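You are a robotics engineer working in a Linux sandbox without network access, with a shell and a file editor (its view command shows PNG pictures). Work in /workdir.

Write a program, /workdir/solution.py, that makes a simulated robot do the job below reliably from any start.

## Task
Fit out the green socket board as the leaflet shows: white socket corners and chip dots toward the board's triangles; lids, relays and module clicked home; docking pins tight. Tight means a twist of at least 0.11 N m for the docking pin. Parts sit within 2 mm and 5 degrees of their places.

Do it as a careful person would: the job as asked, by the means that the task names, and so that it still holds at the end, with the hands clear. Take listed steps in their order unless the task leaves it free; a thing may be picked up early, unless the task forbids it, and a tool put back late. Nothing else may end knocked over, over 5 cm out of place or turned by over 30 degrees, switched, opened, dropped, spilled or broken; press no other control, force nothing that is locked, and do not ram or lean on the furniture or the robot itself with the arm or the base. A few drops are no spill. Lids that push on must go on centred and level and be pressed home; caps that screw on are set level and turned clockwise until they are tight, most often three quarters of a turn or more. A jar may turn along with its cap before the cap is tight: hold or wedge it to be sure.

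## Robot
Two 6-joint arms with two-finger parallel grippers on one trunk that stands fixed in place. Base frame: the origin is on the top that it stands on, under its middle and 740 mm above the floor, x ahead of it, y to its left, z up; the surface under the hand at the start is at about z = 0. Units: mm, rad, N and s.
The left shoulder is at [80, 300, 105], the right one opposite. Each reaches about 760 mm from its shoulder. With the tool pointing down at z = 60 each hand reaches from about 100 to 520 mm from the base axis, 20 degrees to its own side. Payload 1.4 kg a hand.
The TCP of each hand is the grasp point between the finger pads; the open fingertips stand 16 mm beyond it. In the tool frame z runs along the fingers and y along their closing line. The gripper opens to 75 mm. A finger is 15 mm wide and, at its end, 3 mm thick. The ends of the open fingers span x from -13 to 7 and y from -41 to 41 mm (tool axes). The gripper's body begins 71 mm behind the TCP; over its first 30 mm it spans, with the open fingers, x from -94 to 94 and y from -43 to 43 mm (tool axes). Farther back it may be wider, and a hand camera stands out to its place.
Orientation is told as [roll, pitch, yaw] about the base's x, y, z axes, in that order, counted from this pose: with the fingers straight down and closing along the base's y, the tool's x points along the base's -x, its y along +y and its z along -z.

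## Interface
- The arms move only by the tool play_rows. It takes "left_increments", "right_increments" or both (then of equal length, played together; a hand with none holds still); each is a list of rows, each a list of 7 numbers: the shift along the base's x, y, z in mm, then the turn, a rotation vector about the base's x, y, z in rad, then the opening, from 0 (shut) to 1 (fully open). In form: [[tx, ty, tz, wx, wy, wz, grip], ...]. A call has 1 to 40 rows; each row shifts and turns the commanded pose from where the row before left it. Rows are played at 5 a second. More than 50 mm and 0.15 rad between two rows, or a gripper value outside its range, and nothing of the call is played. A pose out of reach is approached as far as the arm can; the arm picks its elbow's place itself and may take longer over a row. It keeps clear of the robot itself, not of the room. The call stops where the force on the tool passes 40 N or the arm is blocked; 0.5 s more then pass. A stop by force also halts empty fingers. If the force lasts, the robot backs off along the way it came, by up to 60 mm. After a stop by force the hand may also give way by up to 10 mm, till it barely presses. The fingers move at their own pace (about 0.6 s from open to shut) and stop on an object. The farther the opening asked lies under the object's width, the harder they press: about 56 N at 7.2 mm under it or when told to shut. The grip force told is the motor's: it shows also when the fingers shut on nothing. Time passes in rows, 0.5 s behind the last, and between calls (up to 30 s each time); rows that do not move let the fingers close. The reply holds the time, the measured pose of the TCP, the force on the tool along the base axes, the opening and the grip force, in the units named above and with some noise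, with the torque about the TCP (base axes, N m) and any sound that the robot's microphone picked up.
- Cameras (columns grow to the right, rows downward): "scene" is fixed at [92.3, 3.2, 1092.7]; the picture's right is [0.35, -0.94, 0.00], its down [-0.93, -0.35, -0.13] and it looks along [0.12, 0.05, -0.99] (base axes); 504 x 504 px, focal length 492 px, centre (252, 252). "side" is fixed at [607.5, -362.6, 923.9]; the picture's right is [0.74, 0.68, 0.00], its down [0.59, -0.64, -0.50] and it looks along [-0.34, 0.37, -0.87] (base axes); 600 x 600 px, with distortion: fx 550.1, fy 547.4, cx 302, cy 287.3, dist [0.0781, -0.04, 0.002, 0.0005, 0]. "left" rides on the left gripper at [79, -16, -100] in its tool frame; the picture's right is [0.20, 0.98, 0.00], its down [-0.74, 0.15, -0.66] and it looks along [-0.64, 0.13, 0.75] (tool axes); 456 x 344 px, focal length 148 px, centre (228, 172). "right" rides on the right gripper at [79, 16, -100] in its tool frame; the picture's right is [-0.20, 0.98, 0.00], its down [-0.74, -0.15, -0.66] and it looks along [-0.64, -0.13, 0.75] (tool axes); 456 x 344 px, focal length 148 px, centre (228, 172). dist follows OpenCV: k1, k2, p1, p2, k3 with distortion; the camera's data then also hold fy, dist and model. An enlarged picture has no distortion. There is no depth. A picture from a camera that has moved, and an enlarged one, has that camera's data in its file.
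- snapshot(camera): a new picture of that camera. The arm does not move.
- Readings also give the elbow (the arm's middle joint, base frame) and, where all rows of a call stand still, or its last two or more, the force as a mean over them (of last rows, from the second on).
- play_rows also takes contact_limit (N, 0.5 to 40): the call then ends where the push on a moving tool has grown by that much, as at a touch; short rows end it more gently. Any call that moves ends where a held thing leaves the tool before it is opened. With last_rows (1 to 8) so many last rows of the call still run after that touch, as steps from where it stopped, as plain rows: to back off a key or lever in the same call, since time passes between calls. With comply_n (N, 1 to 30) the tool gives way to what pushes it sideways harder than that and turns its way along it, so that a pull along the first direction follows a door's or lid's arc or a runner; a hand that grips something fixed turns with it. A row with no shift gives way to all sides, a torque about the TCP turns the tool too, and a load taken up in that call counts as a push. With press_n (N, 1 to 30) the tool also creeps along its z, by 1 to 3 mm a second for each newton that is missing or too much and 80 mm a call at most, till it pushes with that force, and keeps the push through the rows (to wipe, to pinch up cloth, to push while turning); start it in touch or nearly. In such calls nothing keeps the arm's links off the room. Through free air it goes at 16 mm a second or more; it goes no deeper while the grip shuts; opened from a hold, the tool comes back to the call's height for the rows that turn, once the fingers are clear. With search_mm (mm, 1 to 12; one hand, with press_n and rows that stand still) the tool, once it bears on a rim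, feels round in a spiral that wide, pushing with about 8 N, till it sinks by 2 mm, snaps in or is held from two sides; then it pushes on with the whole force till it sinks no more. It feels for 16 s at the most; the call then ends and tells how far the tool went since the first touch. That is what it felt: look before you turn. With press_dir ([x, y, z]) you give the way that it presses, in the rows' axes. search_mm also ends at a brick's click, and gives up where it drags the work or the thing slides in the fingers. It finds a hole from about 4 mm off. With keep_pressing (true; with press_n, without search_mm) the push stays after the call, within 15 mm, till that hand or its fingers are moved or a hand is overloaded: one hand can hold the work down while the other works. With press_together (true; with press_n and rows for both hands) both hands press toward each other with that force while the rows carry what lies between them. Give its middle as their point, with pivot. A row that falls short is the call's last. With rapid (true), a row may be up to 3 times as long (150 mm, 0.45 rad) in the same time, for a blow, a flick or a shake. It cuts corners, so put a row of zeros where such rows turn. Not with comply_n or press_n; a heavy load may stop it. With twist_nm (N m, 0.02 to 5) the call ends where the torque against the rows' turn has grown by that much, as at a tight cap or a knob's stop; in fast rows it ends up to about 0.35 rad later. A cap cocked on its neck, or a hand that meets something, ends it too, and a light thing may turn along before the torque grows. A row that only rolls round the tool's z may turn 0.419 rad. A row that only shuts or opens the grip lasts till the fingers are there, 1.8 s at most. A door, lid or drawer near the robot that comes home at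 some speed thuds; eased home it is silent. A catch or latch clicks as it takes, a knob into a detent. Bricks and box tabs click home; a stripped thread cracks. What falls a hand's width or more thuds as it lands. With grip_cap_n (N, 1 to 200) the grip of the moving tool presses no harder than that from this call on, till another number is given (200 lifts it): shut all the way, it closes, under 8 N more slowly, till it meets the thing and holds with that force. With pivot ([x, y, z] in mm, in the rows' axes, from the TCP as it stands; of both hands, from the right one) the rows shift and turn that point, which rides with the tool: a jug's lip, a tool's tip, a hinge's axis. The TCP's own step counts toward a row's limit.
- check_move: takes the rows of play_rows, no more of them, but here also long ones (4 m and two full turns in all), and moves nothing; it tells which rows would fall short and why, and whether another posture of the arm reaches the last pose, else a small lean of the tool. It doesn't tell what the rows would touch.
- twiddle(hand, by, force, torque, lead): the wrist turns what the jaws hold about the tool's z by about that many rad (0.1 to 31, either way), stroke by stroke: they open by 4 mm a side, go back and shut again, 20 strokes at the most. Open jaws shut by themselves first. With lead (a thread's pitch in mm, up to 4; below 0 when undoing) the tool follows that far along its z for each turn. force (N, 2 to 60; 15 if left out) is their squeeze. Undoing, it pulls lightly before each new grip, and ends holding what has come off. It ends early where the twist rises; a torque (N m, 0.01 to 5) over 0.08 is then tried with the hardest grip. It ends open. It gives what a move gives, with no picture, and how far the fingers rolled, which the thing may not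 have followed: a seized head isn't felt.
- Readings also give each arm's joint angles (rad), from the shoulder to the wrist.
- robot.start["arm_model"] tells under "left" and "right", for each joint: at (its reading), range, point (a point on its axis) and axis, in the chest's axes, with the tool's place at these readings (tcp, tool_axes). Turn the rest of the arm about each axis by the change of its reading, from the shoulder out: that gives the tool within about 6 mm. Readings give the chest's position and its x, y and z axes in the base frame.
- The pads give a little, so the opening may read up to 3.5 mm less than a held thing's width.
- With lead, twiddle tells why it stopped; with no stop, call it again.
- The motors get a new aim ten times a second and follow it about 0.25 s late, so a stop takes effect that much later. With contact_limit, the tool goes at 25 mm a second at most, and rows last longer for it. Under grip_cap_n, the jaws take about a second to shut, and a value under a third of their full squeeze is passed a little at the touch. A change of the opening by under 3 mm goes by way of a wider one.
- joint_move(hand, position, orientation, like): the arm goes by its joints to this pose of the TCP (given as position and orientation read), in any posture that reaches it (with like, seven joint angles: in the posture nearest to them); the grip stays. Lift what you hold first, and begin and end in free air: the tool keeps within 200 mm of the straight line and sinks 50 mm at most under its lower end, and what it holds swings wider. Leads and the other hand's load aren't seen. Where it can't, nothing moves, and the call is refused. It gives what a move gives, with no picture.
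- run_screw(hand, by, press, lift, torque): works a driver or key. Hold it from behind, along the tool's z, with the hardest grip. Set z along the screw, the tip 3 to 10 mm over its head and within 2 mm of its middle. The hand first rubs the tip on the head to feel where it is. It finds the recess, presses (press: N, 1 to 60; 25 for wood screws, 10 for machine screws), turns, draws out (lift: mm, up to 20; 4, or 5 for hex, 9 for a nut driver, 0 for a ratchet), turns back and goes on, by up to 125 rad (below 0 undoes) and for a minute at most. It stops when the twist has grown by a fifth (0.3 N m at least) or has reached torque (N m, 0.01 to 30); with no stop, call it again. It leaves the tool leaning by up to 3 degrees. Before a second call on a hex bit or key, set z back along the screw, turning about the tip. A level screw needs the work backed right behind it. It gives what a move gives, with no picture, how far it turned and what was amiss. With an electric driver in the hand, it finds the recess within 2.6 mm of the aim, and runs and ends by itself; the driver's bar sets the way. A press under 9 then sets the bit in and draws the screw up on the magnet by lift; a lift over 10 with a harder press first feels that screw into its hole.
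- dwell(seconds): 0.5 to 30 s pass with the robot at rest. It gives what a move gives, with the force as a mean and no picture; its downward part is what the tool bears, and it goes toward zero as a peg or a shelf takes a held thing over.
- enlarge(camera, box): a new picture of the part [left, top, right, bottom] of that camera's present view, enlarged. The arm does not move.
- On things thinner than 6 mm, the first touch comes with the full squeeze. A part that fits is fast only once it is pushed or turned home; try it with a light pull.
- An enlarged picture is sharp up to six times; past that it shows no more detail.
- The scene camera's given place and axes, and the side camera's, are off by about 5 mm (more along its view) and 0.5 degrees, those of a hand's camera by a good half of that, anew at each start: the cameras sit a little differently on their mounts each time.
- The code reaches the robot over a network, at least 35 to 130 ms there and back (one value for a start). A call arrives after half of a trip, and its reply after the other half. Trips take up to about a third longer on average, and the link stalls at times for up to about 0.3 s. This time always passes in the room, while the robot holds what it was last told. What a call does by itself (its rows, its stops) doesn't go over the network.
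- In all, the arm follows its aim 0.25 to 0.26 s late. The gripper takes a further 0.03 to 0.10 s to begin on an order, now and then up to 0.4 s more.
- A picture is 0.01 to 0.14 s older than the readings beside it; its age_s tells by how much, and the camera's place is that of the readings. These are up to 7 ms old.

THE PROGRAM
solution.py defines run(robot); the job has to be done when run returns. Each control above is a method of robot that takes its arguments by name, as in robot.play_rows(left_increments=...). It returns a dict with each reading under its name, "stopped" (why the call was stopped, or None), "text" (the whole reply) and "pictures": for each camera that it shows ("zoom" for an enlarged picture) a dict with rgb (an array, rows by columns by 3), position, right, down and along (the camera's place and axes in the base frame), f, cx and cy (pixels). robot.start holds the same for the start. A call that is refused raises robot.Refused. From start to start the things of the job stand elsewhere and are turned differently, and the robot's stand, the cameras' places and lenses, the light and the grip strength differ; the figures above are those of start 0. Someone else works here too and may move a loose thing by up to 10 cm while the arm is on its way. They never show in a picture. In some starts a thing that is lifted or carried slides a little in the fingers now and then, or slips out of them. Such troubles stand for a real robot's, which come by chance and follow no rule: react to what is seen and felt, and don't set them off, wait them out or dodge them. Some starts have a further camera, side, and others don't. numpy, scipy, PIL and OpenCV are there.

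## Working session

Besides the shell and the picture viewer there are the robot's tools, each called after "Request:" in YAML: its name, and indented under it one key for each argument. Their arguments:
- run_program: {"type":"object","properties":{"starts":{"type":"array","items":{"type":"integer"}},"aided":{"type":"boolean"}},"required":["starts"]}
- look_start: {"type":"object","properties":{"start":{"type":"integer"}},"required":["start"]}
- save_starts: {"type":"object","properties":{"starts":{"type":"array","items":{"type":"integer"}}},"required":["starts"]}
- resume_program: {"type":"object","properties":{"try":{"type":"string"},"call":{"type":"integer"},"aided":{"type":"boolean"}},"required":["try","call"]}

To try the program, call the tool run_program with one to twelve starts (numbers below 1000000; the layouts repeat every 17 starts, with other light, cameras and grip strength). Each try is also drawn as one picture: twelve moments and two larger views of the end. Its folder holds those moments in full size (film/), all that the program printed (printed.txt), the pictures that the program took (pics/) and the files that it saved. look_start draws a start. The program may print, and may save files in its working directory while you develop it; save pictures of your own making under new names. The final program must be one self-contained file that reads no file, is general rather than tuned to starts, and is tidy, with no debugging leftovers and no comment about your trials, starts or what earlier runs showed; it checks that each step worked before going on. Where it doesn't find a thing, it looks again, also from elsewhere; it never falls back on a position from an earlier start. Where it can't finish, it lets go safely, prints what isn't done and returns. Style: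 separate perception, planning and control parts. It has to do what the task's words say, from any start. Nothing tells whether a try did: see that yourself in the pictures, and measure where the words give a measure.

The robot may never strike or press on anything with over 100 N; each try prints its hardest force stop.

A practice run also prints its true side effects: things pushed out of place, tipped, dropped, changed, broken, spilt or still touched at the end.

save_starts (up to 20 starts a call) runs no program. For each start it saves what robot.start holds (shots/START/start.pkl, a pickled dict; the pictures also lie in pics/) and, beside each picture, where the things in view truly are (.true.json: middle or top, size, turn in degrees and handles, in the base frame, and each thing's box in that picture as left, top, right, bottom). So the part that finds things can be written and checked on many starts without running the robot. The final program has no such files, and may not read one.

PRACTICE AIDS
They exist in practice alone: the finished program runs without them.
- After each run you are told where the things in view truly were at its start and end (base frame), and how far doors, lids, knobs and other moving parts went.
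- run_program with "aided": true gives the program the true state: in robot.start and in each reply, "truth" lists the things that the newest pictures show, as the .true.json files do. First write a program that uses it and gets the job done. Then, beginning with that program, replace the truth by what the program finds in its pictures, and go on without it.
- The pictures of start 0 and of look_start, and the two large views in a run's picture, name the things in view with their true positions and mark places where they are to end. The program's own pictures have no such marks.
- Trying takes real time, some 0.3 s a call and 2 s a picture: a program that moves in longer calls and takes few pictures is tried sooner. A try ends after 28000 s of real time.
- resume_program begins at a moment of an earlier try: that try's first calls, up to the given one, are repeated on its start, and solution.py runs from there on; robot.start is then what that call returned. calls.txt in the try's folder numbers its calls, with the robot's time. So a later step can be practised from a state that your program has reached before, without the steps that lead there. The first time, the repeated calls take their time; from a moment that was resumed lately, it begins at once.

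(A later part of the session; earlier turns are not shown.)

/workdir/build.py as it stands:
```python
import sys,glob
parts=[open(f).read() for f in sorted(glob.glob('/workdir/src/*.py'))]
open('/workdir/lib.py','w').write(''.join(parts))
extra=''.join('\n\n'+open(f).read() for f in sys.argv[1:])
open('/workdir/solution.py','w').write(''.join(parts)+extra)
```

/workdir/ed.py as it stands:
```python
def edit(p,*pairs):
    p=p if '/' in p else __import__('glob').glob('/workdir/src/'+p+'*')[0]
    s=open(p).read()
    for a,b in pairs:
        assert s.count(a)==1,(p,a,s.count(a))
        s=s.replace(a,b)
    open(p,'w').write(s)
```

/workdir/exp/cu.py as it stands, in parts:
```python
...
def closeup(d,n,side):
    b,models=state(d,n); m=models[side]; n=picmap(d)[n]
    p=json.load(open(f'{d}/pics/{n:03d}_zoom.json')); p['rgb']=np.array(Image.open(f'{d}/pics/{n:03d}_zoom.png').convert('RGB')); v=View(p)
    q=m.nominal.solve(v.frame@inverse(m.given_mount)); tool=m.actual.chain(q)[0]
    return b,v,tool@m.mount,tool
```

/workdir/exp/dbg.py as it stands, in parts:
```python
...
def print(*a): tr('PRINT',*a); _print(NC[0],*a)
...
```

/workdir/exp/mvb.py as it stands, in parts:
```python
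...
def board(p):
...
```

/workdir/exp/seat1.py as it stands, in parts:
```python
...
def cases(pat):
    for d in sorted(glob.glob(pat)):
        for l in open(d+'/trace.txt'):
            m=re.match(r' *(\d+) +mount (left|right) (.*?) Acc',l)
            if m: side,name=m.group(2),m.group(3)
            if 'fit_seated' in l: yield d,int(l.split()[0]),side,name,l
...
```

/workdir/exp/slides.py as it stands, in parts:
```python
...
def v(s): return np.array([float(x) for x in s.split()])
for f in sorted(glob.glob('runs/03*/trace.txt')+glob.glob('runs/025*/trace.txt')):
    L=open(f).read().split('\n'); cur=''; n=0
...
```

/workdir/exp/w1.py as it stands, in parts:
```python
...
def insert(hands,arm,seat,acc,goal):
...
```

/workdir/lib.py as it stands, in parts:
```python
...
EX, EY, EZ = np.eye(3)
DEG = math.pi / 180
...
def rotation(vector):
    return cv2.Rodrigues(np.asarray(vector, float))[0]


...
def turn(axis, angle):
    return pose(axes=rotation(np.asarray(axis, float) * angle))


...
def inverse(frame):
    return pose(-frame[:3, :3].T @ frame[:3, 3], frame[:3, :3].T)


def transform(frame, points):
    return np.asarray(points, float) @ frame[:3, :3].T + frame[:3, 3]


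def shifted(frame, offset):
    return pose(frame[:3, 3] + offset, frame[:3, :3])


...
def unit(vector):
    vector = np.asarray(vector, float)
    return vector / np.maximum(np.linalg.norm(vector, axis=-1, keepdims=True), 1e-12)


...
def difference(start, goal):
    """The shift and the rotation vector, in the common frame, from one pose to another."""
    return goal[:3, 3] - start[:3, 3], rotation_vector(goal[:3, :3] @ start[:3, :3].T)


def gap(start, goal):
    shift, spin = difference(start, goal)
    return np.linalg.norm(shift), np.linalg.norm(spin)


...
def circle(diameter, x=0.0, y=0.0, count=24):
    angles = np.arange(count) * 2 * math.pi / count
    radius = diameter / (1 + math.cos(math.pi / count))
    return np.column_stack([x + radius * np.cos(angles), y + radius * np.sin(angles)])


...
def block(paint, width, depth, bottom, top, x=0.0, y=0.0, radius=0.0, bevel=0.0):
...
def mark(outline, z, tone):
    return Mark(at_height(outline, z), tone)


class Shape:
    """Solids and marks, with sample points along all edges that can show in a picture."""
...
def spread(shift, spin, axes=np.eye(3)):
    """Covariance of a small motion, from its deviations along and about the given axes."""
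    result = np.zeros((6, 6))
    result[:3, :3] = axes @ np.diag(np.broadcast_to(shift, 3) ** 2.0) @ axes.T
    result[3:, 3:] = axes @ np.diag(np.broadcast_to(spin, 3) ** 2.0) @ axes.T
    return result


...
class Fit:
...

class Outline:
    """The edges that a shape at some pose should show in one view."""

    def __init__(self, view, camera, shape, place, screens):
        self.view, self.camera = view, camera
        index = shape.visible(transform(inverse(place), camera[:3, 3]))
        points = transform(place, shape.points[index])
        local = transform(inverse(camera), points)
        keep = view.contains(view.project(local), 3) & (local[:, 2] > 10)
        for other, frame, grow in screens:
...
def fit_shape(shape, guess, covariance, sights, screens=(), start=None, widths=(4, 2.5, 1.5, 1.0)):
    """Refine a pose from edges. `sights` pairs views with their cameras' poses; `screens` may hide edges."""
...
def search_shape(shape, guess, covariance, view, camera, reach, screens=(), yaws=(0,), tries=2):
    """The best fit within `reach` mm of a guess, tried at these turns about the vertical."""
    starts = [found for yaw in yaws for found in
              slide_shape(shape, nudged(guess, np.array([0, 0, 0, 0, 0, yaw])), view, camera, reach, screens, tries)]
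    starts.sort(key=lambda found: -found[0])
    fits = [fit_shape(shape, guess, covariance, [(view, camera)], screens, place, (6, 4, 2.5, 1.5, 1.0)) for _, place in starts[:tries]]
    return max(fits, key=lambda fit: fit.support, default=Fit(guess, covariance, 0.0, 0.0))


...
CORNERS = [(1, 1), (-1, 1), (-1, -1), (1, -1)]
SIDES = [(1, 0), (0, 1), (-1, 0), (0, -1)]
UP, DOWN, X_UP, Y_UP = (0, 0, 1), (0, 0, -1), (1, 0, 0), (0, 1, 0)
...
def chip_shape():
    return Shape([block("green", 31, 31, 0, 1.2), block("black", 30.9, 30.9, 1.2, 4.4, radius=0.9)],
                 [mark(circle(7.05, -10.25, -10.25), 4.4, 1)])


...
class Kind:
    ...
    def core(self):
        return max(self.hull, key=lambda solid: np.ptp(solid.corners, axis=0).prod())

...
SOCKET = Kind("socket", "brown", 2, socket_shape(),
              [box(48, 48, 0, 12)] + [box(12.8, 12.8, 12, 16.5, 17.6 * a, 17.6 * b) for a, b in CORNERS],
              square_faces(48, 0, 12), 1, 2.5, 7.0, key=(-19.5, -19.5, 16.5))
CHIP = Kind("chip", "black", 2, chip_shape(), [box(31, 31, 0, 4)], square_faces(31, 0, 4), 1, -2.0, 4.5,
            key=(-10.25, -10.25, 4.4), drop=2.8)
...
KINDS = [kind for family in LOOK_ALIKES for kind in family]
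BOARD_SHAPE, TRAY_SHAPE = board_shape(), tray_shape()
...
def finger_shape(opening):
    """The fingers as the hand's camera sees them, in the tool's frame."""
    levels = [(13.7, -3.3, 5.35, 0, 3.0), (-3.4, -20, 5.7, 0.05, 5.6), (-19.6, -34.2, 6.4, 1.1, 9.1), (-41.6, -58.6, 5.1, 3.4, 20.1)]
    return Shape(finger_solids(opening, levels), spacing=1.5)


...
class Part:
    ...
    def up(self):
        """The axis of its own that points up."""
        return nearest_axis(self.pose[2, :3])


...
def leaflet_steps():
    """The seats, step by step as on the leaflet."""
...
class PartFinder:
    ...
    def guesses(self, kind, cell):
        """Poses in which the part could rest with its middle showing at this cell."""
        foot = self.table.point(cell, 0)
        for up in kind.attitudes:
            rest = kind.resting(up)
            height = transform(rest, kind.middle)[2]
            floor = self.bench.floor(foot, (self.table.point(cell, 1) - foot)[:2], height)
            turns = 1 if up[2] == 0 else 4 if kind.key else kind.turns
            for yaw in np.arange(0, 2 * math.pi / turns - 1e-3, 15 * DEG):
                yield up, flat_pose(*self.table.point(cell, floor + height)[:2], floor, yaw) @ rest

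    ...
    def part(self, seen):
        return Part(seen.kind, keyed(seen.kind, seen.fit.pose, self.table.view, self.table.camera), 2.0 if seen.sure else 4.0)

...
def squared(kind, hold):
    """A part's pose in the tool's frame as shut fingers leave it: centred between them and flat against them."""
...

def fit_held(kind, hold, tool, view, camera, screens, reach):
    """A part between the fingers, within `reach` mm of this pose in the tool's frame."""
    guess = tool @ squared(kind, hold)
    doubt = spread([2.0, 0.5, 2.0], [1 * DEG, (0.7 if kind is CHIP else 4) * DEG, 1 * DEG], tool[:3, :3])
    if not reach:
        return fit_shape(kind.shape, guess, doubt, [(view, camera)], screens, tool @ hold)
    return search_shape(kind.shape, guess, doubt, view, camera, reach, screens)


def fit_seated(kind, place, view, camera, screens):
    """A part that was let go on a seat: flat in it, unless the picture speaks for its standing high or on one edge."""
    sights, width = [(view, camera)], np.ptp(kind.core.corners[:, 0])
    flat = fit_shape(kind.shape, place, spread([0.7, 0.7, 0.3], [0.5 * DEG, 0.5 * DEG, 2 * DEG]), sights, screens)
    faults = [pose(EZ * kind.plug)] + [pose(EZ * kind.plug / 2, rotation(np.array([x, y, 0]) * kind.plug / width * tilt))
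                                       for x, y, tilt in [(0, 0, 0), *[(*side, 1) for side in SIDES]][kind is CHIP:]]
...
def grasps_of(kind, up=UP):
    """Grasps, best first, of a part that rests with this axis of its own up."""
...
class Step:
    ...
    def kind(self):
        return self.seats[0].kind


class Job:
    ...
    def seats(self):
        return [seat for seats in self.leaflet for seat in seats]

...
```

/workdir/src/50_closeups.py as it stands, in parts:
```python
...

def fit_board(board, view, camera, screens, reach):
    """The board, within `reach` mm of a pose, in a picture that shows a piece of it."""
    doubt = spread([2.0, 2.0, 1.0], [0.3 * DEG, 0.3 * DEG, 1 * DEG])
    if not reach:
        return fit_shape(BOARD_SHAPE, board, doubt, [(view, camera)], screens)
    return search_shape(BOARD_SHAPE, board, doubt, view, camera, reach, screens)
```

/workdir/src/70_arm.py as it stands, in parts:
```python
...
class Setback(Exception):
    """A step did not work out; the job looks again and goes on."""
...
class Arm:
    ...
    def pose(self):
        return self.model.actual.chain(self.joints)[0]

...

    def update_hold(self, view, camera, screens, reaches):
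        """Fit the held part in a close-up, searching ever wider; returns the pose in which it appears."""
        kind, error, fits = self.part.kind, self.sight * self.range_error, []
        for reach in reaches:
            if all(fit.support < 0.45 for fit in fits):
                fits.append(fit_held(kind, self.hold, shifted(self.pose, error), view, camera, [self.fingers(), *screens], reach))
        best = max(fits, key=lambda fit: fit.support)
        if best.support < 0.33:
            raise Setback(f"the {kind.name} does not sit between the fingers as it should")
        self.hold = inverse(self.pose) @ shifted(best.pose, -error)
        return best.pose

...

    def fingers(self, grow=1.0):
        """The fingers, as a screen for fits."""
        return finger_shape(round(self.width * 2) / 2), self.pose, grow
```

```bash
cd /workdir && cp -r src src_032 && python3 build.py && cp lib.py lib032.py && cat > /tmp/e.py <<'EOF'
import sys; sys.path.insert(0,'/workdir')
from ed import edit
edit('35_',("""                 [mark(circle(7.05, -10.25, -10.25), 4.4, 1)])""","""                 [mark(circle(7.05, -10.25, -10.25), 4.4, 1)] * 3)     # the dot tells more than its dark edges do"""))
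edit('47_',("""turns = 1 if up[2] == 0 else 4 if kind.key else kind.turns""","""turns = 1 if up[2] == 0 else 4 if kind is SOCKET or (kind is CHIP and up == DOWN) else kind.turns"""))
edit('50_',('''def fit_held(kind, hold, tool, view, camera, screens, reach):
    """A part between the fingers, within `reach` mm of this pose in the tool's frame."""
    guess = tool @ squared(kind, hold)
    doubt = spread([2.0, 0.5, 2.0], [1 * DEG, (0.7 if kind is CHIP else 4) * DEG, 1 * DEG], tool[:3, :3])
    if not reach:
        return fit_shape(kind.shape, guess, doubt, [(view, camera)], screens, tool @ hold)
    return search_shape(kind.shape, guess, doubt, view, camera, reach, screens)
''','''def fit_held(kind, hold, tool, view, camera, screens, reach):
    """A part between the fingers, within `reach` mm of this pose in the tool's frame.

    With no reach it is taken not to have slid, so a part whose range the picture tells badly keeps its range.
    """
    guess = tool @ squared(kind, hold)
    doubt = spread([2.0, 0.5, 2.0], [1 * DEG, (0.7 if kind is CHIP else 4) * DEG, 1 * DEG], tool[:3, :3])
    if reach:
        return search_shape(kind.shape, guess, doubt, view, camera, reach, screens)
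    if kind is CHIP or kind.range_error:
        sight = np.append(unit(transform(guess, kind.middle) - camera[:3, 3]), np.zeros(3))
        doubt = np.linalg.inv(np.linalg.inv(doubt) + np.outer(sight, sight) / 0.15 ** 2)
    return fit_shape(kind.shape, guess, doubt, [(view, camera)], screens, tool @ hold)
'''))
EOF
python3 /tmp/e.py && python3 build.py && cat > exp/hold.py <<'EOF'
from exp.cu import *
import re,sys,lib032 as L0
KN=sys.argv[1]; kind=next(k for k in KINDS if k.name==KN); k0=L0.KINDS[KINDS.index(kind)]
def seqs(d):
    L=open(d+'/trace.txt').read().split('\n'); out=[]
    for i,l in enumerate(L):
        m=re.search(r' mount (left|right) '+KN+r'.*Acc\(\w+ w(\d+)',l)
        if not m: continue
        j=i
        while 'fit_held' not in L[j]: j-=1
        calls=[int(L[j].split()[0])]
        for x in L[i+1:]:
            if 'SEATED' in x or 'SETBACK' in x: break
            if 'fit_held' in x and int(x.split()[0]) not in calls: calls.append(int(x.split()[0]))
        out.append((m.group(1),int(m.group(2)),calls))
    return out
for d in sys.argv[2:]:
  for side,w,calls in seqs(d):
    b,v,cam,tool=closeup(d,calls[0],side); fing=lambda t:(finger_shape(w-1.),t,1.)
    gs=[g for g in grasps_of(kind) if g.width==w][:14]
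    best=max((fit_held(kind,inverse(g2.tool),tool,v,cam,[fing(tool)],8) for g in gs for g2 in [replace(g,tool=turn(EZ,q*math.pi/2)@g.tool) for q in range(4 if kind.key else 1)]),key=lambda f:f.support)
    h0=inverse(tool)@best.pose; print(d[5:],side,calls[0],'%.2f'%best.support)
    hold=h0
    for n in calls[1:]:
        b,v,cam,tool=closeup(d,n,side); scr=[fing(tool)]+[(s,p,-.5) for s,p,_ in [(BOARD_SHAPE,b.board,0),*[(p.kind.screen,p.pose,0) for p in b.parts if p.mounted]]]
        s=unit(transform(tool@hold,kind.middle)-cam[:3,3])
        def off(f):
            x=transform(f.pose,kind.middle)-transform(tool@h0,kind.middle); a=x@s
            return '%.2f al %4.1f ac %3.1f r %3.1f'%(f.support,a,np.linalg.norm(x-a*s),gap(f.pose,tool@h0)[1]/DEG)
        a=fit_held(kind,hold,tool,v,cam,scr,0); c=fit_held(kind,hold,tool,v,cam,scr,6)
        print('   ',n,'tight',off(a),'| search',off(c)); hold=inverse(tool)@a.pose
EOF
./py exp/hold.py chip runs/032_start44 runs/032_start45 runs/032_start31 runs/032_start38
```

```text
032_start44 right 462 0.69
    468 tight 0.72 al -0.1 ac 0.1 r 0.1 | search 0.73 al -0.3 ac 0.1 r 0.2
    470 tight 0.73 al -0.1 ac 0.1 r 0.8 | search 0.71 al -1.0 ac 0.1 r 0.9
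    472 tight 0.72 al -0.1 ac 0.1 r 0.3 | search 0.71 al -1.0 ac 0.1 r 0.8
    474 tight 0.67 al -0.2 ac 0.1 r 0.9 | search 0.67 al -1.8 ac 0.2 r 0.8
    476 tight 0.68 al -0.2 ac 0.1 r 1.3 | search 0.70 al -2.2 ac 0.2 r 1.0
    478 tight 0.68 al -0.2 ac 0.1 r 0.4 | search 0.74 al  0.3 ac 0.1 r 0.6
    481 tight 0.67 al -0.3 ac 0.0 r 0.6 | search 0.70 al -2.0 ac 0.2 r 1.0
032_start44 right 510 0.78
    515 tight 0.65 al -0.0 ac 0.1 r 0.4 | search 0.60 al -1.1 ac 0.3 r 1.3
    517 tight 0.65 al -0.1 ac 0.0 r 0.2 | search 0.65 al -1.2 ac 0.0 r 0.7
    519 tight 0.62 al -0.1 ac 0.0 r 0.4 | search 0.64 al -1.3 ac 0.0 r 0.6
    521 tight 0.60 al -0.2 ac 0.2 r 1.2 | search 0.61 al -0.9 ac 0.2 r 1.2
    523 tight 0.65 al -0.2 ac 0.0 r 0.2 | search 0.65 al -0.6 ac 0.0 r 0.3
    526 tight 0.54 al -0.3 ac 0.3 r 1.9 | search 0.55 al -1.4 ac 0.3 r 1.8
    529 tight 0.56 al -0.3 ac 0.3 r 2.1 | search 0.56 al -1.0 ac 0.3 r 2.0
032_start45 right 539 0.72
    544 tight 0.78 al -0.1 ac 0.1 r 0.2 | search 0.78 al -0.2 ac 0.1 r 0.2
    546 tight 0.75 al -0.1 ac 0.1 r 0.4 | search 0.76 al -0.3 ac 0.1 r 0.4
    548 tight 0.76 al -0.2 ac 0.0 r 0.2 | search 0.76 al -0.1 ac 0.0 r 0.2
    550 tight 0.75 al -0.2 ac 0.0 r 0.3 | search 0.75 al -0.5 ac 0.0 r 0.4
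    552 tight 0.68 al -0.3 ac 0.1 r 1.2 | search 0.77 al  2.2 ac 0.4 r 1.0
    555 tight 0.74 al -0.4 ac 0.2 r 1.5 | search 0.74 al -0.7 ac 0.2 r 1.6
032_start45 right 598 0.81
    603 tight 0.71 al -0.0 ac 0.2 r 1.1 | search 0.59 al -1.6 ac 0.3 r 1.4
    605 tight 0.72 al -0.1 ac 0.2 r 1.3 | search 0.72 al  0.1 ac 0.2 r 1.2
    607 tight 0.71 al -0.1 ac 0.3 r 1.2 | search 0.71 al -0.2 ac 0.3 r 1.3
    609 tight 0.66 al -0.2 ac 0.2 r 1.4 | search 0.65 al -0.2 ac 0.2 r 1.3
    612 tight 0.64 al -0.2 ac 0.2 r 1.5 | search 0.64 al -0.1 ac 0.2 r 1.4
032_start31 right 452 0.80
    458 tight 0.77 al -0.1 ac 0.2 r 1.0 | search 0.79 al -1.1 ac 0.2 r 0.6
    460 tight 0.74 al -0.1 ac 0.2 r 1.1 | search 0.74 al -0.8 ac 0.1 r 0.7
    462 tight 0.75 al -0.2 ac 0.2 r 1.2 | search 0.75 al -0.4 ac 0.2 r 1.0
    464 tight 0.76 al -0.3 ac 0.2 r 2.0 | search 0.77 al -1.3 ac 0.2 r 1.2
    466 tight 0.75 al -0.4 ac 0.2 r 2.0 | search 0.76 al -0.5 ac 0.2 r 1.9
    469 tight 0.72 al -0.4 ac 0.2 r 2.0 | search 0.74 al -0.7 ac 0.2 r 1.7
032_start31 right 500 0.74
    505 tight 0.76 al -0.1 ac 0.1 r 0.4 | search 0.79 al  2.0 ac 0.4 r 1.2
    507 tight 0.72 al -0.1 ac 0.1 r 0.4 | search 0.75 al -0.7 ac 0.0 r 0.5
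    509 tight 0.74 al -0.1 ac 0.1 r 0.2 | search 0.75 al  0.2 ac 0.1 r 0.6
    511 tight 0.69 al -0.2 ac 0.1 r 0.8 | search 0.79 al  2.1 ac 0.3 r 0.7
    514 tight 0.70 al -0.2 ac 0.1 r 0.7 | search 0.81 al  2.2 ac 0.3 r 0.7
032_start38 right 560 0.66
    565 tight 0.63 al -0.0 ac 0.3 r 0.8 | search 0.64 al  0.9 ac 0.2 r 1.4
    567 tight 0.61 al -0.1 ac 0.4 r 1.0 | search 0.61 al  0.1 ac 1.0 r 0.2
    569 tight 0.66 al -0.1 ac 0.2 r 1.2 | search 0.63 al  0.9 ac 0.2 r 1.5
    571 tight 0.61 al -0.1 ac 0.4 r 1.3 | search 0.52 al  1.4 ac 0.9 r 2.1
    573 tight 0.62 al -0.2 ac 0.3 r 1.7 | search 0.63 al  0.6 ac 0.3 r 1.5
    575 tight 0.64 al -0.2 ac 0.9 r 3.0 | search 0.63 al -0.4 ac 1.0 r 2.9
    578 tight 0.64 al -0.3 ac 0.9 r 3.6 | search 0.65 al  0.0 ac 0.9 r 3.7
032_start38 right 612 0.83
    617 tight 0.73 al  0.0 ac 0.2 r 1.2 | search 0.72 al  1.0 ac 0.2 r 0.9
    619 tight 0.71 al -0.0 ac 0.2 r 1.4 | search 0.72 al  1.1 ac 0.3 r 1.1
    621 tight 0.71 al -0.0 ac 0.2 r 1.5 | search 0.73 al -0.7 ac 0.2 r 1.6
    623 tight 0.71 al -0.1 ac 0.2 r 1.4 | search 0.72 al  0.1 ac 0.2 r 1.3
    626 tight 0.74 al -0.1 ac 0.2 r 1.4 | search 0.75 al  0.8 ac 0.2 r 1.1
```

```bash
cd /workdir && cat > /tmp/e.py <<'EOF'
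import sys; sys.path.insert(0,'/workdir')
from ed import edit
s=open('/workdir/src/50_closeups.py').read()
a=s.index('def fit_held'); b=s.index('def fit_board')
s=s[:a]+'''def fit_held(kind, hold, tool, view, camera, screens, reach):
    """A part between the fingers, within `reach` mm of this pose in the tool's frame.

    With no reach it is taken not to have slid: a small part, whose range and tilt show badly, keeps them.
    """
    guess, keeps = tool @ squared(kind, hold), not reach and (kind is CHIP or kind.range_error > 0)
    doubt = spread([2.0, 0.5, 2.0], [1 * DEG, (0.7 if keeps or kind is CHIP else 4) * DEG, 1 * DEG], tool[:3, :3])
    if reach:
        return search_shape(kind.shape, guess, doubt, view, camera, reach, screens)
    if keeps:
        sight = np.append(unit(transform(guess, kind.middle) - camera[:3, 3]), np.zeros(3))
        doubt = np.linalg.inv(np.linalg.inv(doubt) + np.outer(sight, sight) / 0.15 ** 2)
    return fit_shape(kind.shape, guess, doubt, [(view, camera)], screens, tool @ hold)


def track_held(kind, hold, tool, view, camera, screens, known):
    """A part between the fingers. A hold that is `known` stands, unless the picture clearly shows the part elsewhere."""
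    fit = partial(fit_held, kind, hold, tool, view, camera, screens)
    found = fit(5)
    if found.support < 0.45:
        found = best_supported([found, fit(12)])
    if not known:
        return found
    kept = fit(0)
    moves = transform(found.pose, kind.core.corners) - transform(kept.pose, kind.core.corners)
    across = np.linalg.norm(np.cross(moves, unit(kept.pose[:3, 3] - camera[:3, 3])), axis=1).mean()
    return found if found.support > kept.support + 0.04 and (across > 1.0 or kept.support < 0.4) else kept


def misfits(kind):
    """Poses, over its seat, of a part that has not gone in: on the rim, with one edge in, or stuck halfway."""
    tilt = kind.plug / np.ptp(kind.core.corners[:, 0])
    tilts = SIDES if kind is CHIP else [*SIDES, (0, 0)]
    return [pose(EZ * kind.plug)] + [pose(EZ * kind.plug / 2, rotation(np.array([x, y, 0]) * tilt)) for x, y in tilts]


def fit_seated(kind, place, view, camera, screens):
    """A part that was let go on a seat: flat in it, unless the picture speaks for a misfit."""
    sights = [(view, camera)]
    flat = fit_shape(kind.shape, place, spread([0.7, 0.7, 0.3], [0.5 * DEG, 0.5 * DEG, 2 * DEG]), sights, screens)
    doubt = spread([1.2, 1.2, 0.3], [0.7 * DEG, 0.7 * DEG, 2 * DEG])
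    faulty = best_supported(fit_shape(kind.shape, place @ misfit, doubt, sights, screens) for misfit in misfits(kind))
    if flat.support > max(0.5, faulty.support - 0.07):
        return flat
    doubt = spread([4, 4, 0.3], [0.7 * DEG, 0.7 * DEG, 5 * DEG])
    astray = best_supported(search_shape(kind.shape, place @ misfit, doubt, view, camera, 7, screens, np.array([-6, 0, 6]) * DEG)
                            for misfit in misfits(kind))
    return astray if astray.support > max(flat.support, faulty.support) + 0.07 else best_supported([flat, faulty])


'''+s[b:]
open('/workdir/src/50_closeups.py','w').write(s)
edit('30_',('''class Outline:
''','''def best_supported(fits, default=None):
    return max(fits, key=lambda fit: fit.support, default=default)


class Outline:
'''),('''    return max(fits, key=lambda fit: fit.support, default=Fit(guess, covariance, 0.0, 0.0))''','''    return best_supported(fits, Fit(guess, covariance, 0.0, 0.0))'''))
s=open('/workdir/src/70_arm.py').read()
a=s.index('    def update_hold'); b=s.index('    def fingers')
s=s[:a]+'''    def update_hold(self, view, camera, screens, known=True):
        """Fit the held part in a close-up; returns the pose in which it appears."""
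        kind, error = self.part.kind, self.sight * self.range_error
        fit = track_held(kind, self.hold, shifted(self.pose, error), view, camera, [self.fingers(), *screens], known)
        if fit.support < 0.33:
            raise Setback(f"the {kind.name} does not sit between the fingers as it should")
        self.hold = inverse(self.pose) @ shifted(fit.pose, -error)
        return fit.pose

    def check_hold(self, known=True):
        view, camera = self.look(transform(self.held_pose, self.part.kind.middle), self.part.kind.radius + 12)
        self.update_hold(view, camera, [], known)

'''+s[b:]
open('/workdir/src/70_arm.py','w').write(s)
EOF
python3 /tmp/e.py && python3 build.py && cat > exp/seated.py <<'EOF'
from exp.cu import *
import re,sys
KN=sys.argv[1]; kind=next(k for k in KINDS if k.name==KN); seats={s.name:s for st in leaflet_steps() for s in st}
for d in sys.argv[2:]:
    L=open(d+'/trace.txt').read().split('\n'); seat=None
    for l in L:
        m=re.search(r' mount (left|right) (.*) Acc',l)
        if m: side,seat=m.group(1),seats[m.group(2)]
        m=re.search(r' pick .* Acc\((\w+) .*mounts',l)
        if m: side=m.group(1); look=True
        if seat and seat.kind is kind and ('fit_seated' in l or ('fit_resting' in l and globals().get('look'))):
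            look=False; n=int(l.split()[0]); b,v,cam,tool=closeup(d,n,side); place=b.board@seat.place; fing=(finger_shape(np.ptp(kind.core.corners[:,0])+12.),tool,1.)
            ms=[(p.kind.screen,p.pose,.5) for p in b.parts if p.mounted]
            fix=fit_board(b.board,v,cam,[fing,(kind.screen,shifted(place,EZ*2),2.5),*ms],4).pose@inverse(b.board)
            f=fit_seated(kind,fix@place,v,cam,[fing]+[(s,fix@p,-.5) for s,p,_ in [(BOARD_SHAPE,b.board,0),*ms]]); s,r=difference(fix@place,f.pose)
            print(d[5:],n,'old',' '.join(l.split()[2:]),'new %.2f'%f.support,s.round(1),(r/DEG).round(1))
EOF
./py exp/seated.py chip runs/032_start* runs/030_start* runs/025_start*
```

```text
032_start25 500 old 0.66 len 909 [-0.4 -0.0 -0.4][-0.5 0.1 0.2] new 0.69 [-0.3 -0.  -0.4] [-0.5  0.1 -0.1]
032_start25 548 old 0.67 len 919 [-0.1 -0.3 -0.2][-0.2 0.1 -0.6] new 0.70 [-0.  -0.2 -0.2] [-0.2  0.1 -0.8]
032_start31 474 old 0.65 len 927 [0.2 -0.1 -0.4][-0.2 -0.0 -0.7] new 0.69 [ 0.2 -0.1 -0.4] [-0.2  0.  -0.6]
032_start31 519 old 0.67 len 869 [0.1 -0.8 -0.3][-0.3 0.0 -0.1] new 0.71 [ 0.1 -0.7 -0.4] [-0.3 -0.  -0.4]
032_start32 514 old 0.60 len 950 [-0.4 0.3 -0.4][0.2 -0.0 0.4] new 0.57 [-0.3  0.2 -0.2] [0.4 0.2 0.5]
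032_start32 566 old 0.70 len 804 [-0.0 0.0 -0.4][-1.3 -0.2 -0.1] new 0.70 [ 0.1  0.1 -0.4] [-1.5 -0.3 -0.4]
032_start33 667 old 0.61 len 885 [-0.0 0.4 -0.5][0.4 0.1 -0.7] new 0.61 [ 0.1  0.4 -0.4] [ 0.6  0.5 -0.3]
032_start33 715 old 0.67 len 781 [-0.4 0.2 -0.5][-1.4 -0.0 -0.1] new 0.69 [-0.4  0.2 -0.5] [-1.5 -0.1 -0.2]
032_start38 583 old 0.62 len 899 [-0.2 -0.1 -0.2][0.0 0.1 -0.4] new 0.55 [-0.2 -0.1 -0.2] [ 0.2  0.1 -0.5]
032_start38 631 old 0.59 len 884 [-0.1 -0.6 0.0][1.0 -0.1 -1.0] new 0.59 [-0.   0.1 -0.3] [-0.9 -0.  -1.7]
032_start44 486 old 0.60 len 876 [-0.5 -0.4 -0.4][-0.3 -0.2 -1.1] new 0.64 [-0.4 -0.4 -0.3] [-0.4 -0.1 -1. ]
032_start44 534 old 0.51 len 889 [0.3 -0.4 2.3][-7.0 -0.1 -3.8] new 0.56 [ 3.7 -0.6  1.9] [ 0.9 -7.2 -0.4]
032_start44 553 old 0.53 len 867 [2.1 -0.8 0.0][0.1 -0.2 0.9] new 0.62 [ 1.  -0.7  2.3] [ 1.   7.7 -0.6]
032_start45 560 old 0.63 len 893 [0.5 -0.2 -0.2][-0.4 -0.1 -0.4] new 0.65 [ 0.7 -0.2 -0.3] [-0.5  0.  -0.4]
032_start45 617 old 0.53 len 980 [-0.3 -0.8 2.2][-8.8 -0.0 0.8] new 0.61 [-0.3 -0.4 -0.1] [ 0.6  0.1 -0.3]
032_start45 635 old 0.46 len 743 [-1.1 0.7 -0.0][0.2 0.2 -6.0] new 0.63 [-0.2  0.1 -0.4] [0.6 1.  1.4]
032_start45 673 old 0.57 len 917 [-3.7 8.5 0.0][-0.1 -0.1 1.8] new 0.52 [-0.9  0.2 -0.2] [ 0.4  0.2 -0.1]
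032_start46 486 old 0.64 len 895 [0.0 -0.2 -0.3][-0.4 0.2 -0.3] new 0.68 [ 0.1 -0.2 -0.4] [-0.4  0.1 -0.6]
032_start46 540 old 0.59 len 865 [-0.1 -0.2 -0.4][0.4 0.5 -0.8] new 0.63 [-0.  -0.2 -0.4] [ 0.7  1.  -0.4]
030_start18 442 old 0.60 len 849 [-0.8 -0.2 0.0][-0.2 -0.0 -0.2] new 0.53 [-0.8 -0.2  0. ] [ 0.  0. -0.]
030_start18 488 old 0.67 len 774 [0.1 0.0 -0.5][0.1 1.1 0.3] new 0.72 [ 0.1  0.  -0.5] [0.1 1.  0.3]
030_start19 464 old 0.54 len 870 [-0.1 0.2 -0.5][0.4 0.6 -1.1] new 0.60 [-0.1  0.1 -0.3] [ 0.8  0.9 -0.6]
030_start19 509 old 0.58 len 850 [0.3 -0.3 -0.1][0.7 0.1 -0.4] new 0.61 [ 0.3 -0.3 -0. ] [ 0.6  0.2 -0.9]
030_start23 471 old 0.65 len 897 [0.4 -0.1 -0.4][-0.4 -0.0 -0.4] new 0.68 [ 0.4 -0.1 -0.4] [-0.5 -0.1 -0.5]
030_start23 513 old 0.66 len 811 [-0.2 -0.1 -0.5][0.2 1.1 0.3] new 0.70 [-0.2 -0.2 -0.4] [0.5 1.1 0.6]
030_start28 670 old 0.58 len 918 [-0.5 -0.1 -0.1][0.3 0.1 -1.0] new 0.64 [-0.5 -0.1  0. ] [ 0.4  0.1 -0.9]
030_start28 718 old 0.51 len 850 [-0.2 0.2 -0.4][-0.7 0.3 -1.5] new 0.60 [-0.1 -0.3 -0.1] [ 0.6  0.2 -0.7]
030_start29 470 old 0.65 len 842 [0.2 -0.4 -0.1][0.1 0.0 -1.0] new 0.69 [ 0.3 -0.4 -0.1] [ 0.  -0.  -1.2]
030_start29 538 old 0.62 len 918 [0.4 0.2 -0.2][0.0 0.0 -0.2] new 0.57 [ 0.3  0.2 -0.2] [ 0.3  0.1 -0.5]
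030_start30 492 old 0.58 len 847 [-0.5 -0.1 -0.2][0.0 -0.3 -0.1] new 0.70 [ 0.2 -0.2 -0.5] [0.6 1.1 0.5]
030_start30 538 old 0.57 len 875 [-0.4 -0.1 -0.3][-0.0 -0.5 -0.0] new 0.72 [ 0.5 -0.1 -0.6] [0.1 1.  0.3]
025_start34 496 old 0.72 len 587 [0.4 0.1 -1.2][0.8 1.2 0.2] new 0.72 [-0.1  0.1 -0.4] [0.5 1.2 0.1]
025_start34 549 old 0.71 len 626 [-0.2 0.4 -1.2][1.0 1.7 0.2] new 0.61 [-0.1  0.4 -0.3] [0.5 0.7 0.5]
025_start37 466 old 0.75 len 427 [1.2 0.1 -1.6][0.5 -4.1 0.8] new 0.61 [-0.2  0.  -0.3] [0.5 0.9 0.2]
025_start37 510 old 0.70 len 781 [0.3 0.3 -0.6][-2.0 -1.0 -1.2] new 0.61 [ 0.3 -0.6 -0.1] [ 0.4 -0.2 -1.7]
025_start37 528 old 0.66 len 375 [-1.1 0.4 0.0][0.1 0.1 -3.2] new 0.00 [0. 0. 0.] [0. 0. 0.]
025_start37 556 old 0.77 len 614 [0.2 0.6 -2.0][-2.3 -1.3 -1.5] new 0.66 [ 0.1 -0.3 -0.3] [-0.3  0.2 -1.2]
025_start39 490 old 0.66 len 985 [0.1 -0.2 -0.6][2.0 2.4 -0.0] new 0.63 [ 0.3 -0.3 -0.3] [0.6 1.  0.2]
025_start39 531 old 0.55 len 707 [0.2 -0.9 -1.0][-5.0 0.7 -0.8] new 0.56 [-0.1 -3.4  2.1] [-7.   0.1 -1.2]
025_start39 549 old 0.72 len 508 [0.2 -0.9 -0.2][-0.1 0.0 2.0] new 0.63 [-0.4 -3.1  2.2] [-7.8  0.6 -1.4]
025_start39 578 old 0.62 len 899 [-0.2 -0.2 -0.0][0.0 0.0 -0.1] new 0.64 [ 0.1 -0.2 -0.3] [ 0.4  0.8 -0.7]
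025_start41 473 old 0.53 len 855 [-0.3 -0.1 -0.0][0.0 -0.0 -0.1] new 0.64 [ 0.5 -0.2 -0.3] [0.3 1.1 0.1]
025_start41 520 old 0.60 len 904 [-0.2 0.3 -0.0][0.0 0.0 -0.2] new 0.65 [-0.2  1.4  2.3] [ 7.   0.9 -0.7]
025_start43 516 old 0.75 len 489 [-0.0 0.3 -2.4][-2.3 -2.0 -1.2] new 0.62 [-0.1 -0.4 -0.5] [-1.5 -0.   0.1]
025_start43 563 old 0.65 len 591 [1.7 -0.0 -1.7][0.5 1.2 0.4] new 0.63 [ 0.5 -0.  -0.3] [0.3 1.1 0.1]
025_start43 581 old 0.69 len 308 [0.6 -2.1 0.1][0.2 -0.5 1.6] new 0.00 [0. 0. 0.] [0. 0. 0.]
025_start43 607 old 0.54 len 894 [0.1 0.1 -0.0][0.0 -0.0 0.1] new 0.52 [ 0.3 -0.2 -0.1] [ 0.5  0.5 -0.9]
025_start43 625 old 0.85 len 296 [0.3 0.8 -0.0][-0.1 -0.1 -0.5] new 0.00 [0. 0. 0.] [0. 0. 0.]
025_start43 650 old 0.74 len 587 [0.7 -0.6 -1.5][-0.1 1.2 0.3] new 0.73 [-0.  -0.7 -0.6] [0.1 1.1 0.2]
```

```bash
cd /workdir && cat sh2.py; ./py sh2.py 3 1.0 032:45:617 032:45:673 032:44:534 032:44:553 025:41:520 025:39:531; ls runs/032_start45 | grep -v "^o\|^m\|^state"
```

```text
import sys,glob
from tools import *
# sh2.py cols scale RUN:START:CALL ...
fs=[]
for a in sys.argv[3:]:
    r,s,*cs=a.split(':')
    for c in cs: fs+=sorted(glob.glob(f'runs/{int(r):03d}_start{s}/[om]{int(c):04d}*.jpg'))
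sheet([np.array(Image.open(f).convert('RGB')) for f in fs],n=int(sys.argv[1]),scale=float(sys.argv[2]),labels=[f.split('start')[-1][:-4] for f in fs])
calls.txt
film
film.png
first.pkl
pics
printed.txt
solution.py
trace.txt
```

View /tmp/s.png

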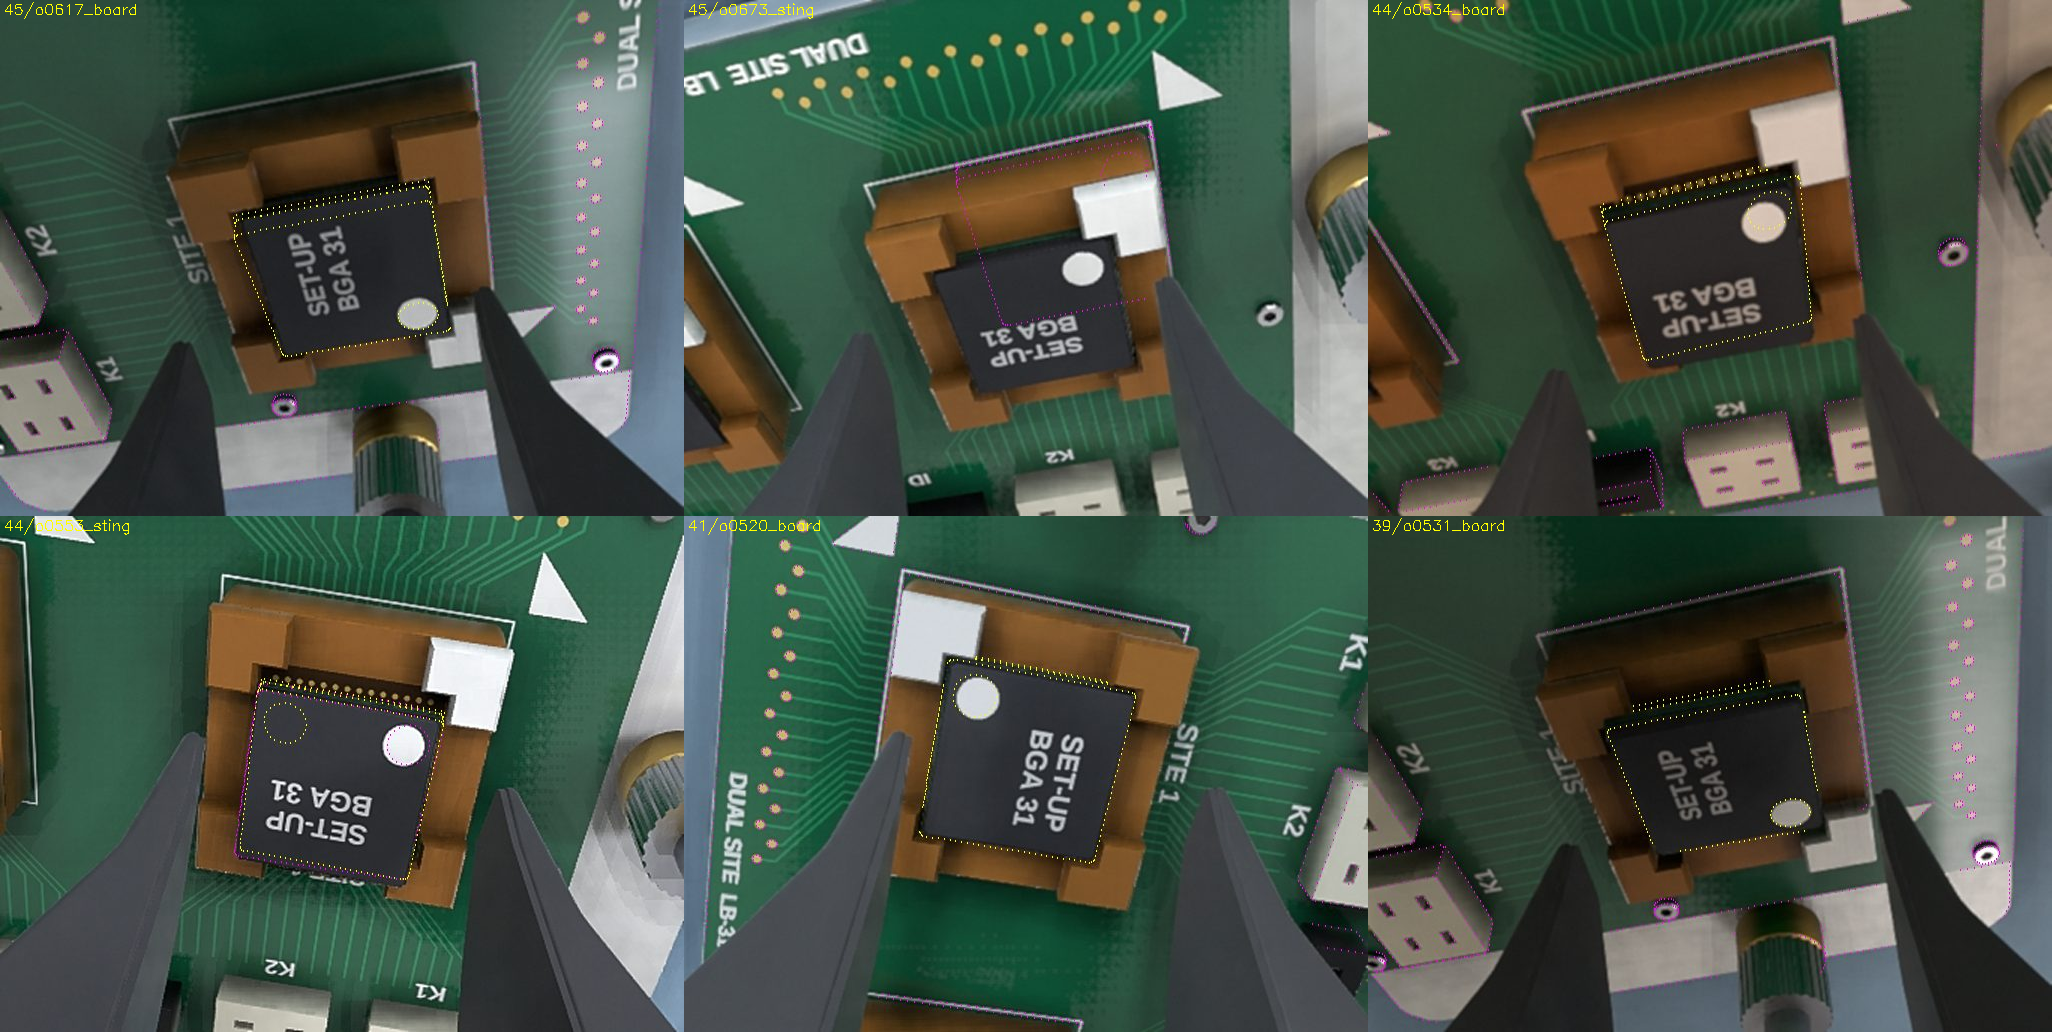

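```bash
cd /workdir && cat > exp/seated2.py <<'EOF'
from exp.cu import *
import re,sys
KN=sys.argv[1]; kind=next(k for k in KINDS if k.name==KN); seats={s.name:s for st in leaflet_steps() for s in st}
DOT=Shape([block('',.1,.1,0,.1,-10,-10)],[mark(circle(7.05,-10.25,-10.25),4.4,1)],.4)
for d in sys.argv[2:]:
    L=open(d+'/trace.txt').read().split('\n'); seat=None
    for l in L:
        m=re.search(r' mount (left|right) (.*) Acc',l)
        if m: side,seat=m.group(1),seats[m.group(2)]
        m=re.search(r' pick .* Acc\((\w+) .*mounts',l)
        if m: side=m.group(1); look=True
        if seat and seat.kind is kind and ('fit_seated' in l or ('fit_resting' in l and globals().get('look'))):
            look=False; n=int(l.split()[0]); b,v,cam,tool=closeup(d,n,side); place=b.board@seat.place; fing=(finger_shape(np.ptp(kind.core.corners[:,0])+12.),tool,1.)
            ms=[(p.kind.screen,p.pose,.5) for p in b.parts if p.mounted]
            fix=fit_board(b.board,v,cam,[fing,(kind.screen,shifted(place,EZ*2),2.5),*ms],4).pose@inverse(b.board); P=fix@place
            scr=[fing]+[(s,fix@p,-.5) for s,p,_ in [(BOARD_SHAPE,b.board,0),*ms]]; S=[(v,cam)]
            flat=fit_shape(kind.shape,P,spread([0.7,0.7,0.3],[0.5*DEG,0.5*DEG,2*DEG]),S,scr)
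            flat2=best_supported(fit_shape(kind.shape,P,spread([0.7,0.7,0.3],[0.5*DEG,0.5*DEG,2*DEG]),S,scr,P@pose([x*.6,y*.6,0]),(2.5,1.5,1.)) for x,y in [(0,0),*CORNERS])
            faulty=best_supported(fit_shape(kind.shape,P@m,spread([1.2,1.2,0.3],[0.7*DEG,0.7*DEG,2*DEG]),S,scr) for m in misfits(kind))
            dot=search_shape(DOT,P,spread([3,3,.01],1e-4),v,cam,8,[fing]); s=difference(P,dot.pose)[0]; al=unit((P[:3,3]-cam[:3,3])*[1,1,0])
            print(d[5:],n,'flat %.2f %.2f faulty %.2f'%(flat.support,flat2.support,faulty.support),difference(P,flat2.pose)[0].round(1),'dot %.2f along %.1f across %.1f'%(dot.support,s@al,s@np.cross(EZ,al)))
EOF
./py exp/seated2.py chip runs/032_start* runs/030_start* runs/025_start*
```

```text
032_start25 500 flat 0.69 0.69 faulty 0.67 [-0.3 -0.  -0.4] dot 0.90 along -0.3 across 0.1
032_start25 548 flat 0.70 0.71 faulty 0.67 [-0.  -0.2 -0.2] dot 0.92 along -0.1 across -0.2
032_start31 474 flat 0.69 0.69 faulty 0.67 [ 0.2 -0.1 -0.5] dot 0.89 along -0.0 across -0.5
032_start31 519 flat 0.71 0.72 faulty 0.70 [ 0.1 -0.7 -0.4] dot 0.89 along -0.7 across -0.5
032_start32 514 flat 0.57 0.60 faulty 0.61 [-0.3 -0.6 -0.2] dot 0.89 along 0.2 across -0.2
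032_start32 566 flat 0.70 0.70 faulty 0.62 [ 0.1  0.1 -0.4] dot 0.93 along -0.4 across -0.5
032_start33 667 flat 0.61 0.61 faulty 0.67 [ 0.1  0.4 -0.4] dot 0.91 along -0.1 across 0.4
032_start33 715 flat 0.69 0.70 faulty 0.52 [-0.4  0.2 -0.5] dot 0.93 along -0.5 across 0.2
032_start38 583 flat 0.55 0.58 faulty 0.59 [ 0.8 -0.1 -0. ] dot 0.87 along 0.6 across -0.4
032_start38 631 flat 0.59 0.65 faulty 0.61 [ 0.   0.4 -0.4] dot 0.91 along -0.0 across -0.5
032_start44 486 flat 0.64 0.65 faulty 0.64 [-0.4 -0.4 -0.3] dot 0.93 along -0.4 across 0.1
032_start44 534 flat 0.40 0.42 faulty 0.49 [-0.8  0.  -0.1] dot 0.63 along 3.7 across -0.2
032_start44 553 flat 0.39 0.40 faulty 0.62 [-0.2 -0.1 -0.2] dot 0.92 along 3.6 across -0.5
032_start45 560 flat 0.65 0.66 faulty 0.63 [ 0.6 -0.2 -0.3] dot 0.93 along -0.0 across -1.0
032_start45 617 flat 0.61 0.70 faulty 0.54 [-0.3  0.4 -0.4] dot 0.94 along -0.3 across 0.2
032_start45 635 flat 0.63 0.63 faulty 0.53 [-0.2  0.1 -0.4] dot 0.93 along -0.3 across -0.3
032_start45 673 flat 0.52 0.65 faulty 0.56 [-0.2  0.1 -0.4] dot 0.92 along -0.3 across -0.3
032_start46 486 flat 0.68 0.68 faulty 0.66 [ 0.1 -0.2 -0.4] dot 0.91 along -0.2 across -0.4
032_start46 540 flat 0.63 0.64 faulty 0.63 [-0.  -0.2 -0.4] dot 0.90 along 0.3 across -0.3
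030_start18 442 flat 0.53 0.64 faulty 0.52 [ 0.  -0.4 -0.3] dot 0.93 along 0.1 across -0.8
030_start18 488 flat 0.72 0.72 faulty 0.51 [ 0.1  0.  -0.5] dot 0.94 along -0.1 across -0.0
030_start19 464 flat 0.60 0.61 faulty 0.58 [-0.1  0.1 -0.3] dot 0.92 along 0.1 across 0.0
030_start19 509 flat 0.61 0.63 faulty 0.57 [ 0.4  0.6 -0.4] dot 0.92 along 0.1 across -0.6
030_start23 471 flat 0.68 0.69 faulty 0.69 [ 0.4 -0.1 -0.4] dot 0.80 along -0.1 across -0.6
030_start23 513 flat 0.70 0.71 faulty 0.51 [-0.2 -0.2 -0.5] dot 0.82 along -0.2 across -0.5
030_start28 670 flat 0.64 0.64 faulty 0.60 [-0.5 -0.1 -0. ] dot 0.93 along 0.1 across 0.3
030_start28 718 flat 0.60 0.66 faulty 0.57 [-0.1  0.4 -0.4] dot 0.94 along -0.1 across -0.2
030_start29 470 flat 0.69 0.70 faulty 0.68 [ 0.2 -0.3 -0.1] dot 0.85 along -0.0 across -0.5
030_start29 538 flat 0.57 0.58 faulty 0.59 [ 0.4 -0.6 -0.1] dot 0.84 along 0.9 across 0.0
030_start30 492 flat 0.70 0.71 faulty 0.53 [ 0.2 -0.2 -0.4] dot 0.90 along 0.2 across -0.4
030_start30 538 flat 0.72 0.73 faulty 0.55 [ 0.4 -0.2 -0.5] dot 0.92 along 0.2 across -0.3
025_start34 496 flat 0.72 0.72 faulty 0.51 [-0.1  0.1 -0.4] dot 0.80 along -0.0 across -0.1
025_start34 549 flat 0.61 0.62 faulty 0.66 [-0.1  0.4 -0.4] dot 0.90 along -0.1 across 0.1
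025_start37 466 flat 0.61 0.61 faulty 0.59 [ 0.1  0.1 -0.1] dot 0.91 along -0.1 across -0.1
025_start37 510 flat 0.61 0.66 faulty 0.56 [ 0.3  0.2 -0.4] dot 0.92 along -0.2 across -0.9
025_start37 528 flat 0.00 0.00 faulty 0.00 [0. 0. 0.] dot 0.00 along 0.0 across 0.0
025_start37 556 flat 0.66 0.68 faulty 0.69 [ 0.1  0.1 -0.5] dot 0.92 along -0.2 across -0.5
025_start39 490 flat 0.63 0.64 faulty 0.61 [ 0.3 -0.3 -0.3] dot 0.92 along 0.5 across -0.4
025_start39 531 flat 0.44 0.44 faulty 0.40 [ 0.2 -0.6 -0.3] dot 0.64 along -1.6 across -0.5
025_start39 549 flat 0.42 0.45 faulty 0.50 [ 0.2 -0.4  0.1] dot 0.83 along 0.4 across -2.5
025_start39 578 flat 0.64 0.64 faulty 0.61 [ 0.1 -0.2 -0.3] dot 0.90 along 0.3 across -0.2
025_start41 473 flat 0.64 0.64 faulty 0.54 [ 0.5 -0.2 -0.3] dot 0.91 along 0.7 across -0.2
025_start41 520 flat 0.56 0.57 faulty 0.65 [-0.1  0.2 -0.3] dot 0.91 along 0.2 across 0.3
025_start43 516 flat 0.62 0.69 faulty 0.66 [-0.2 -0.8 -0.4] dot 0.91 along -0.9 across -0.3
025_start43 563 flat 0.63 0.63 faulty 0.49 [ 0.5 -0.  -0.3] dot 0.92 along 0.6 across -0.0
025_start43 581 flat 0.00 0.00 faulty 0.00 [0. 0. 0.] dot 0.00 along 0.0 across 0.0
025_start43 607 flat 0.52 0.52 faulty 0.58 [ 0.3 -0.2 -0.1] dot 0.91 along 0.8 across -0.0
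025_start43 625 flat 0.00 0.00 faulty 0.00 [0. 0. 0.] dot 0.00 along 0.0 across 0.0
025_start43 650 flat 0.73 0.73 faulty 0.55 [-0.  -0.7 -0.6] dot 0.83 along -0.4 across -0.8
```

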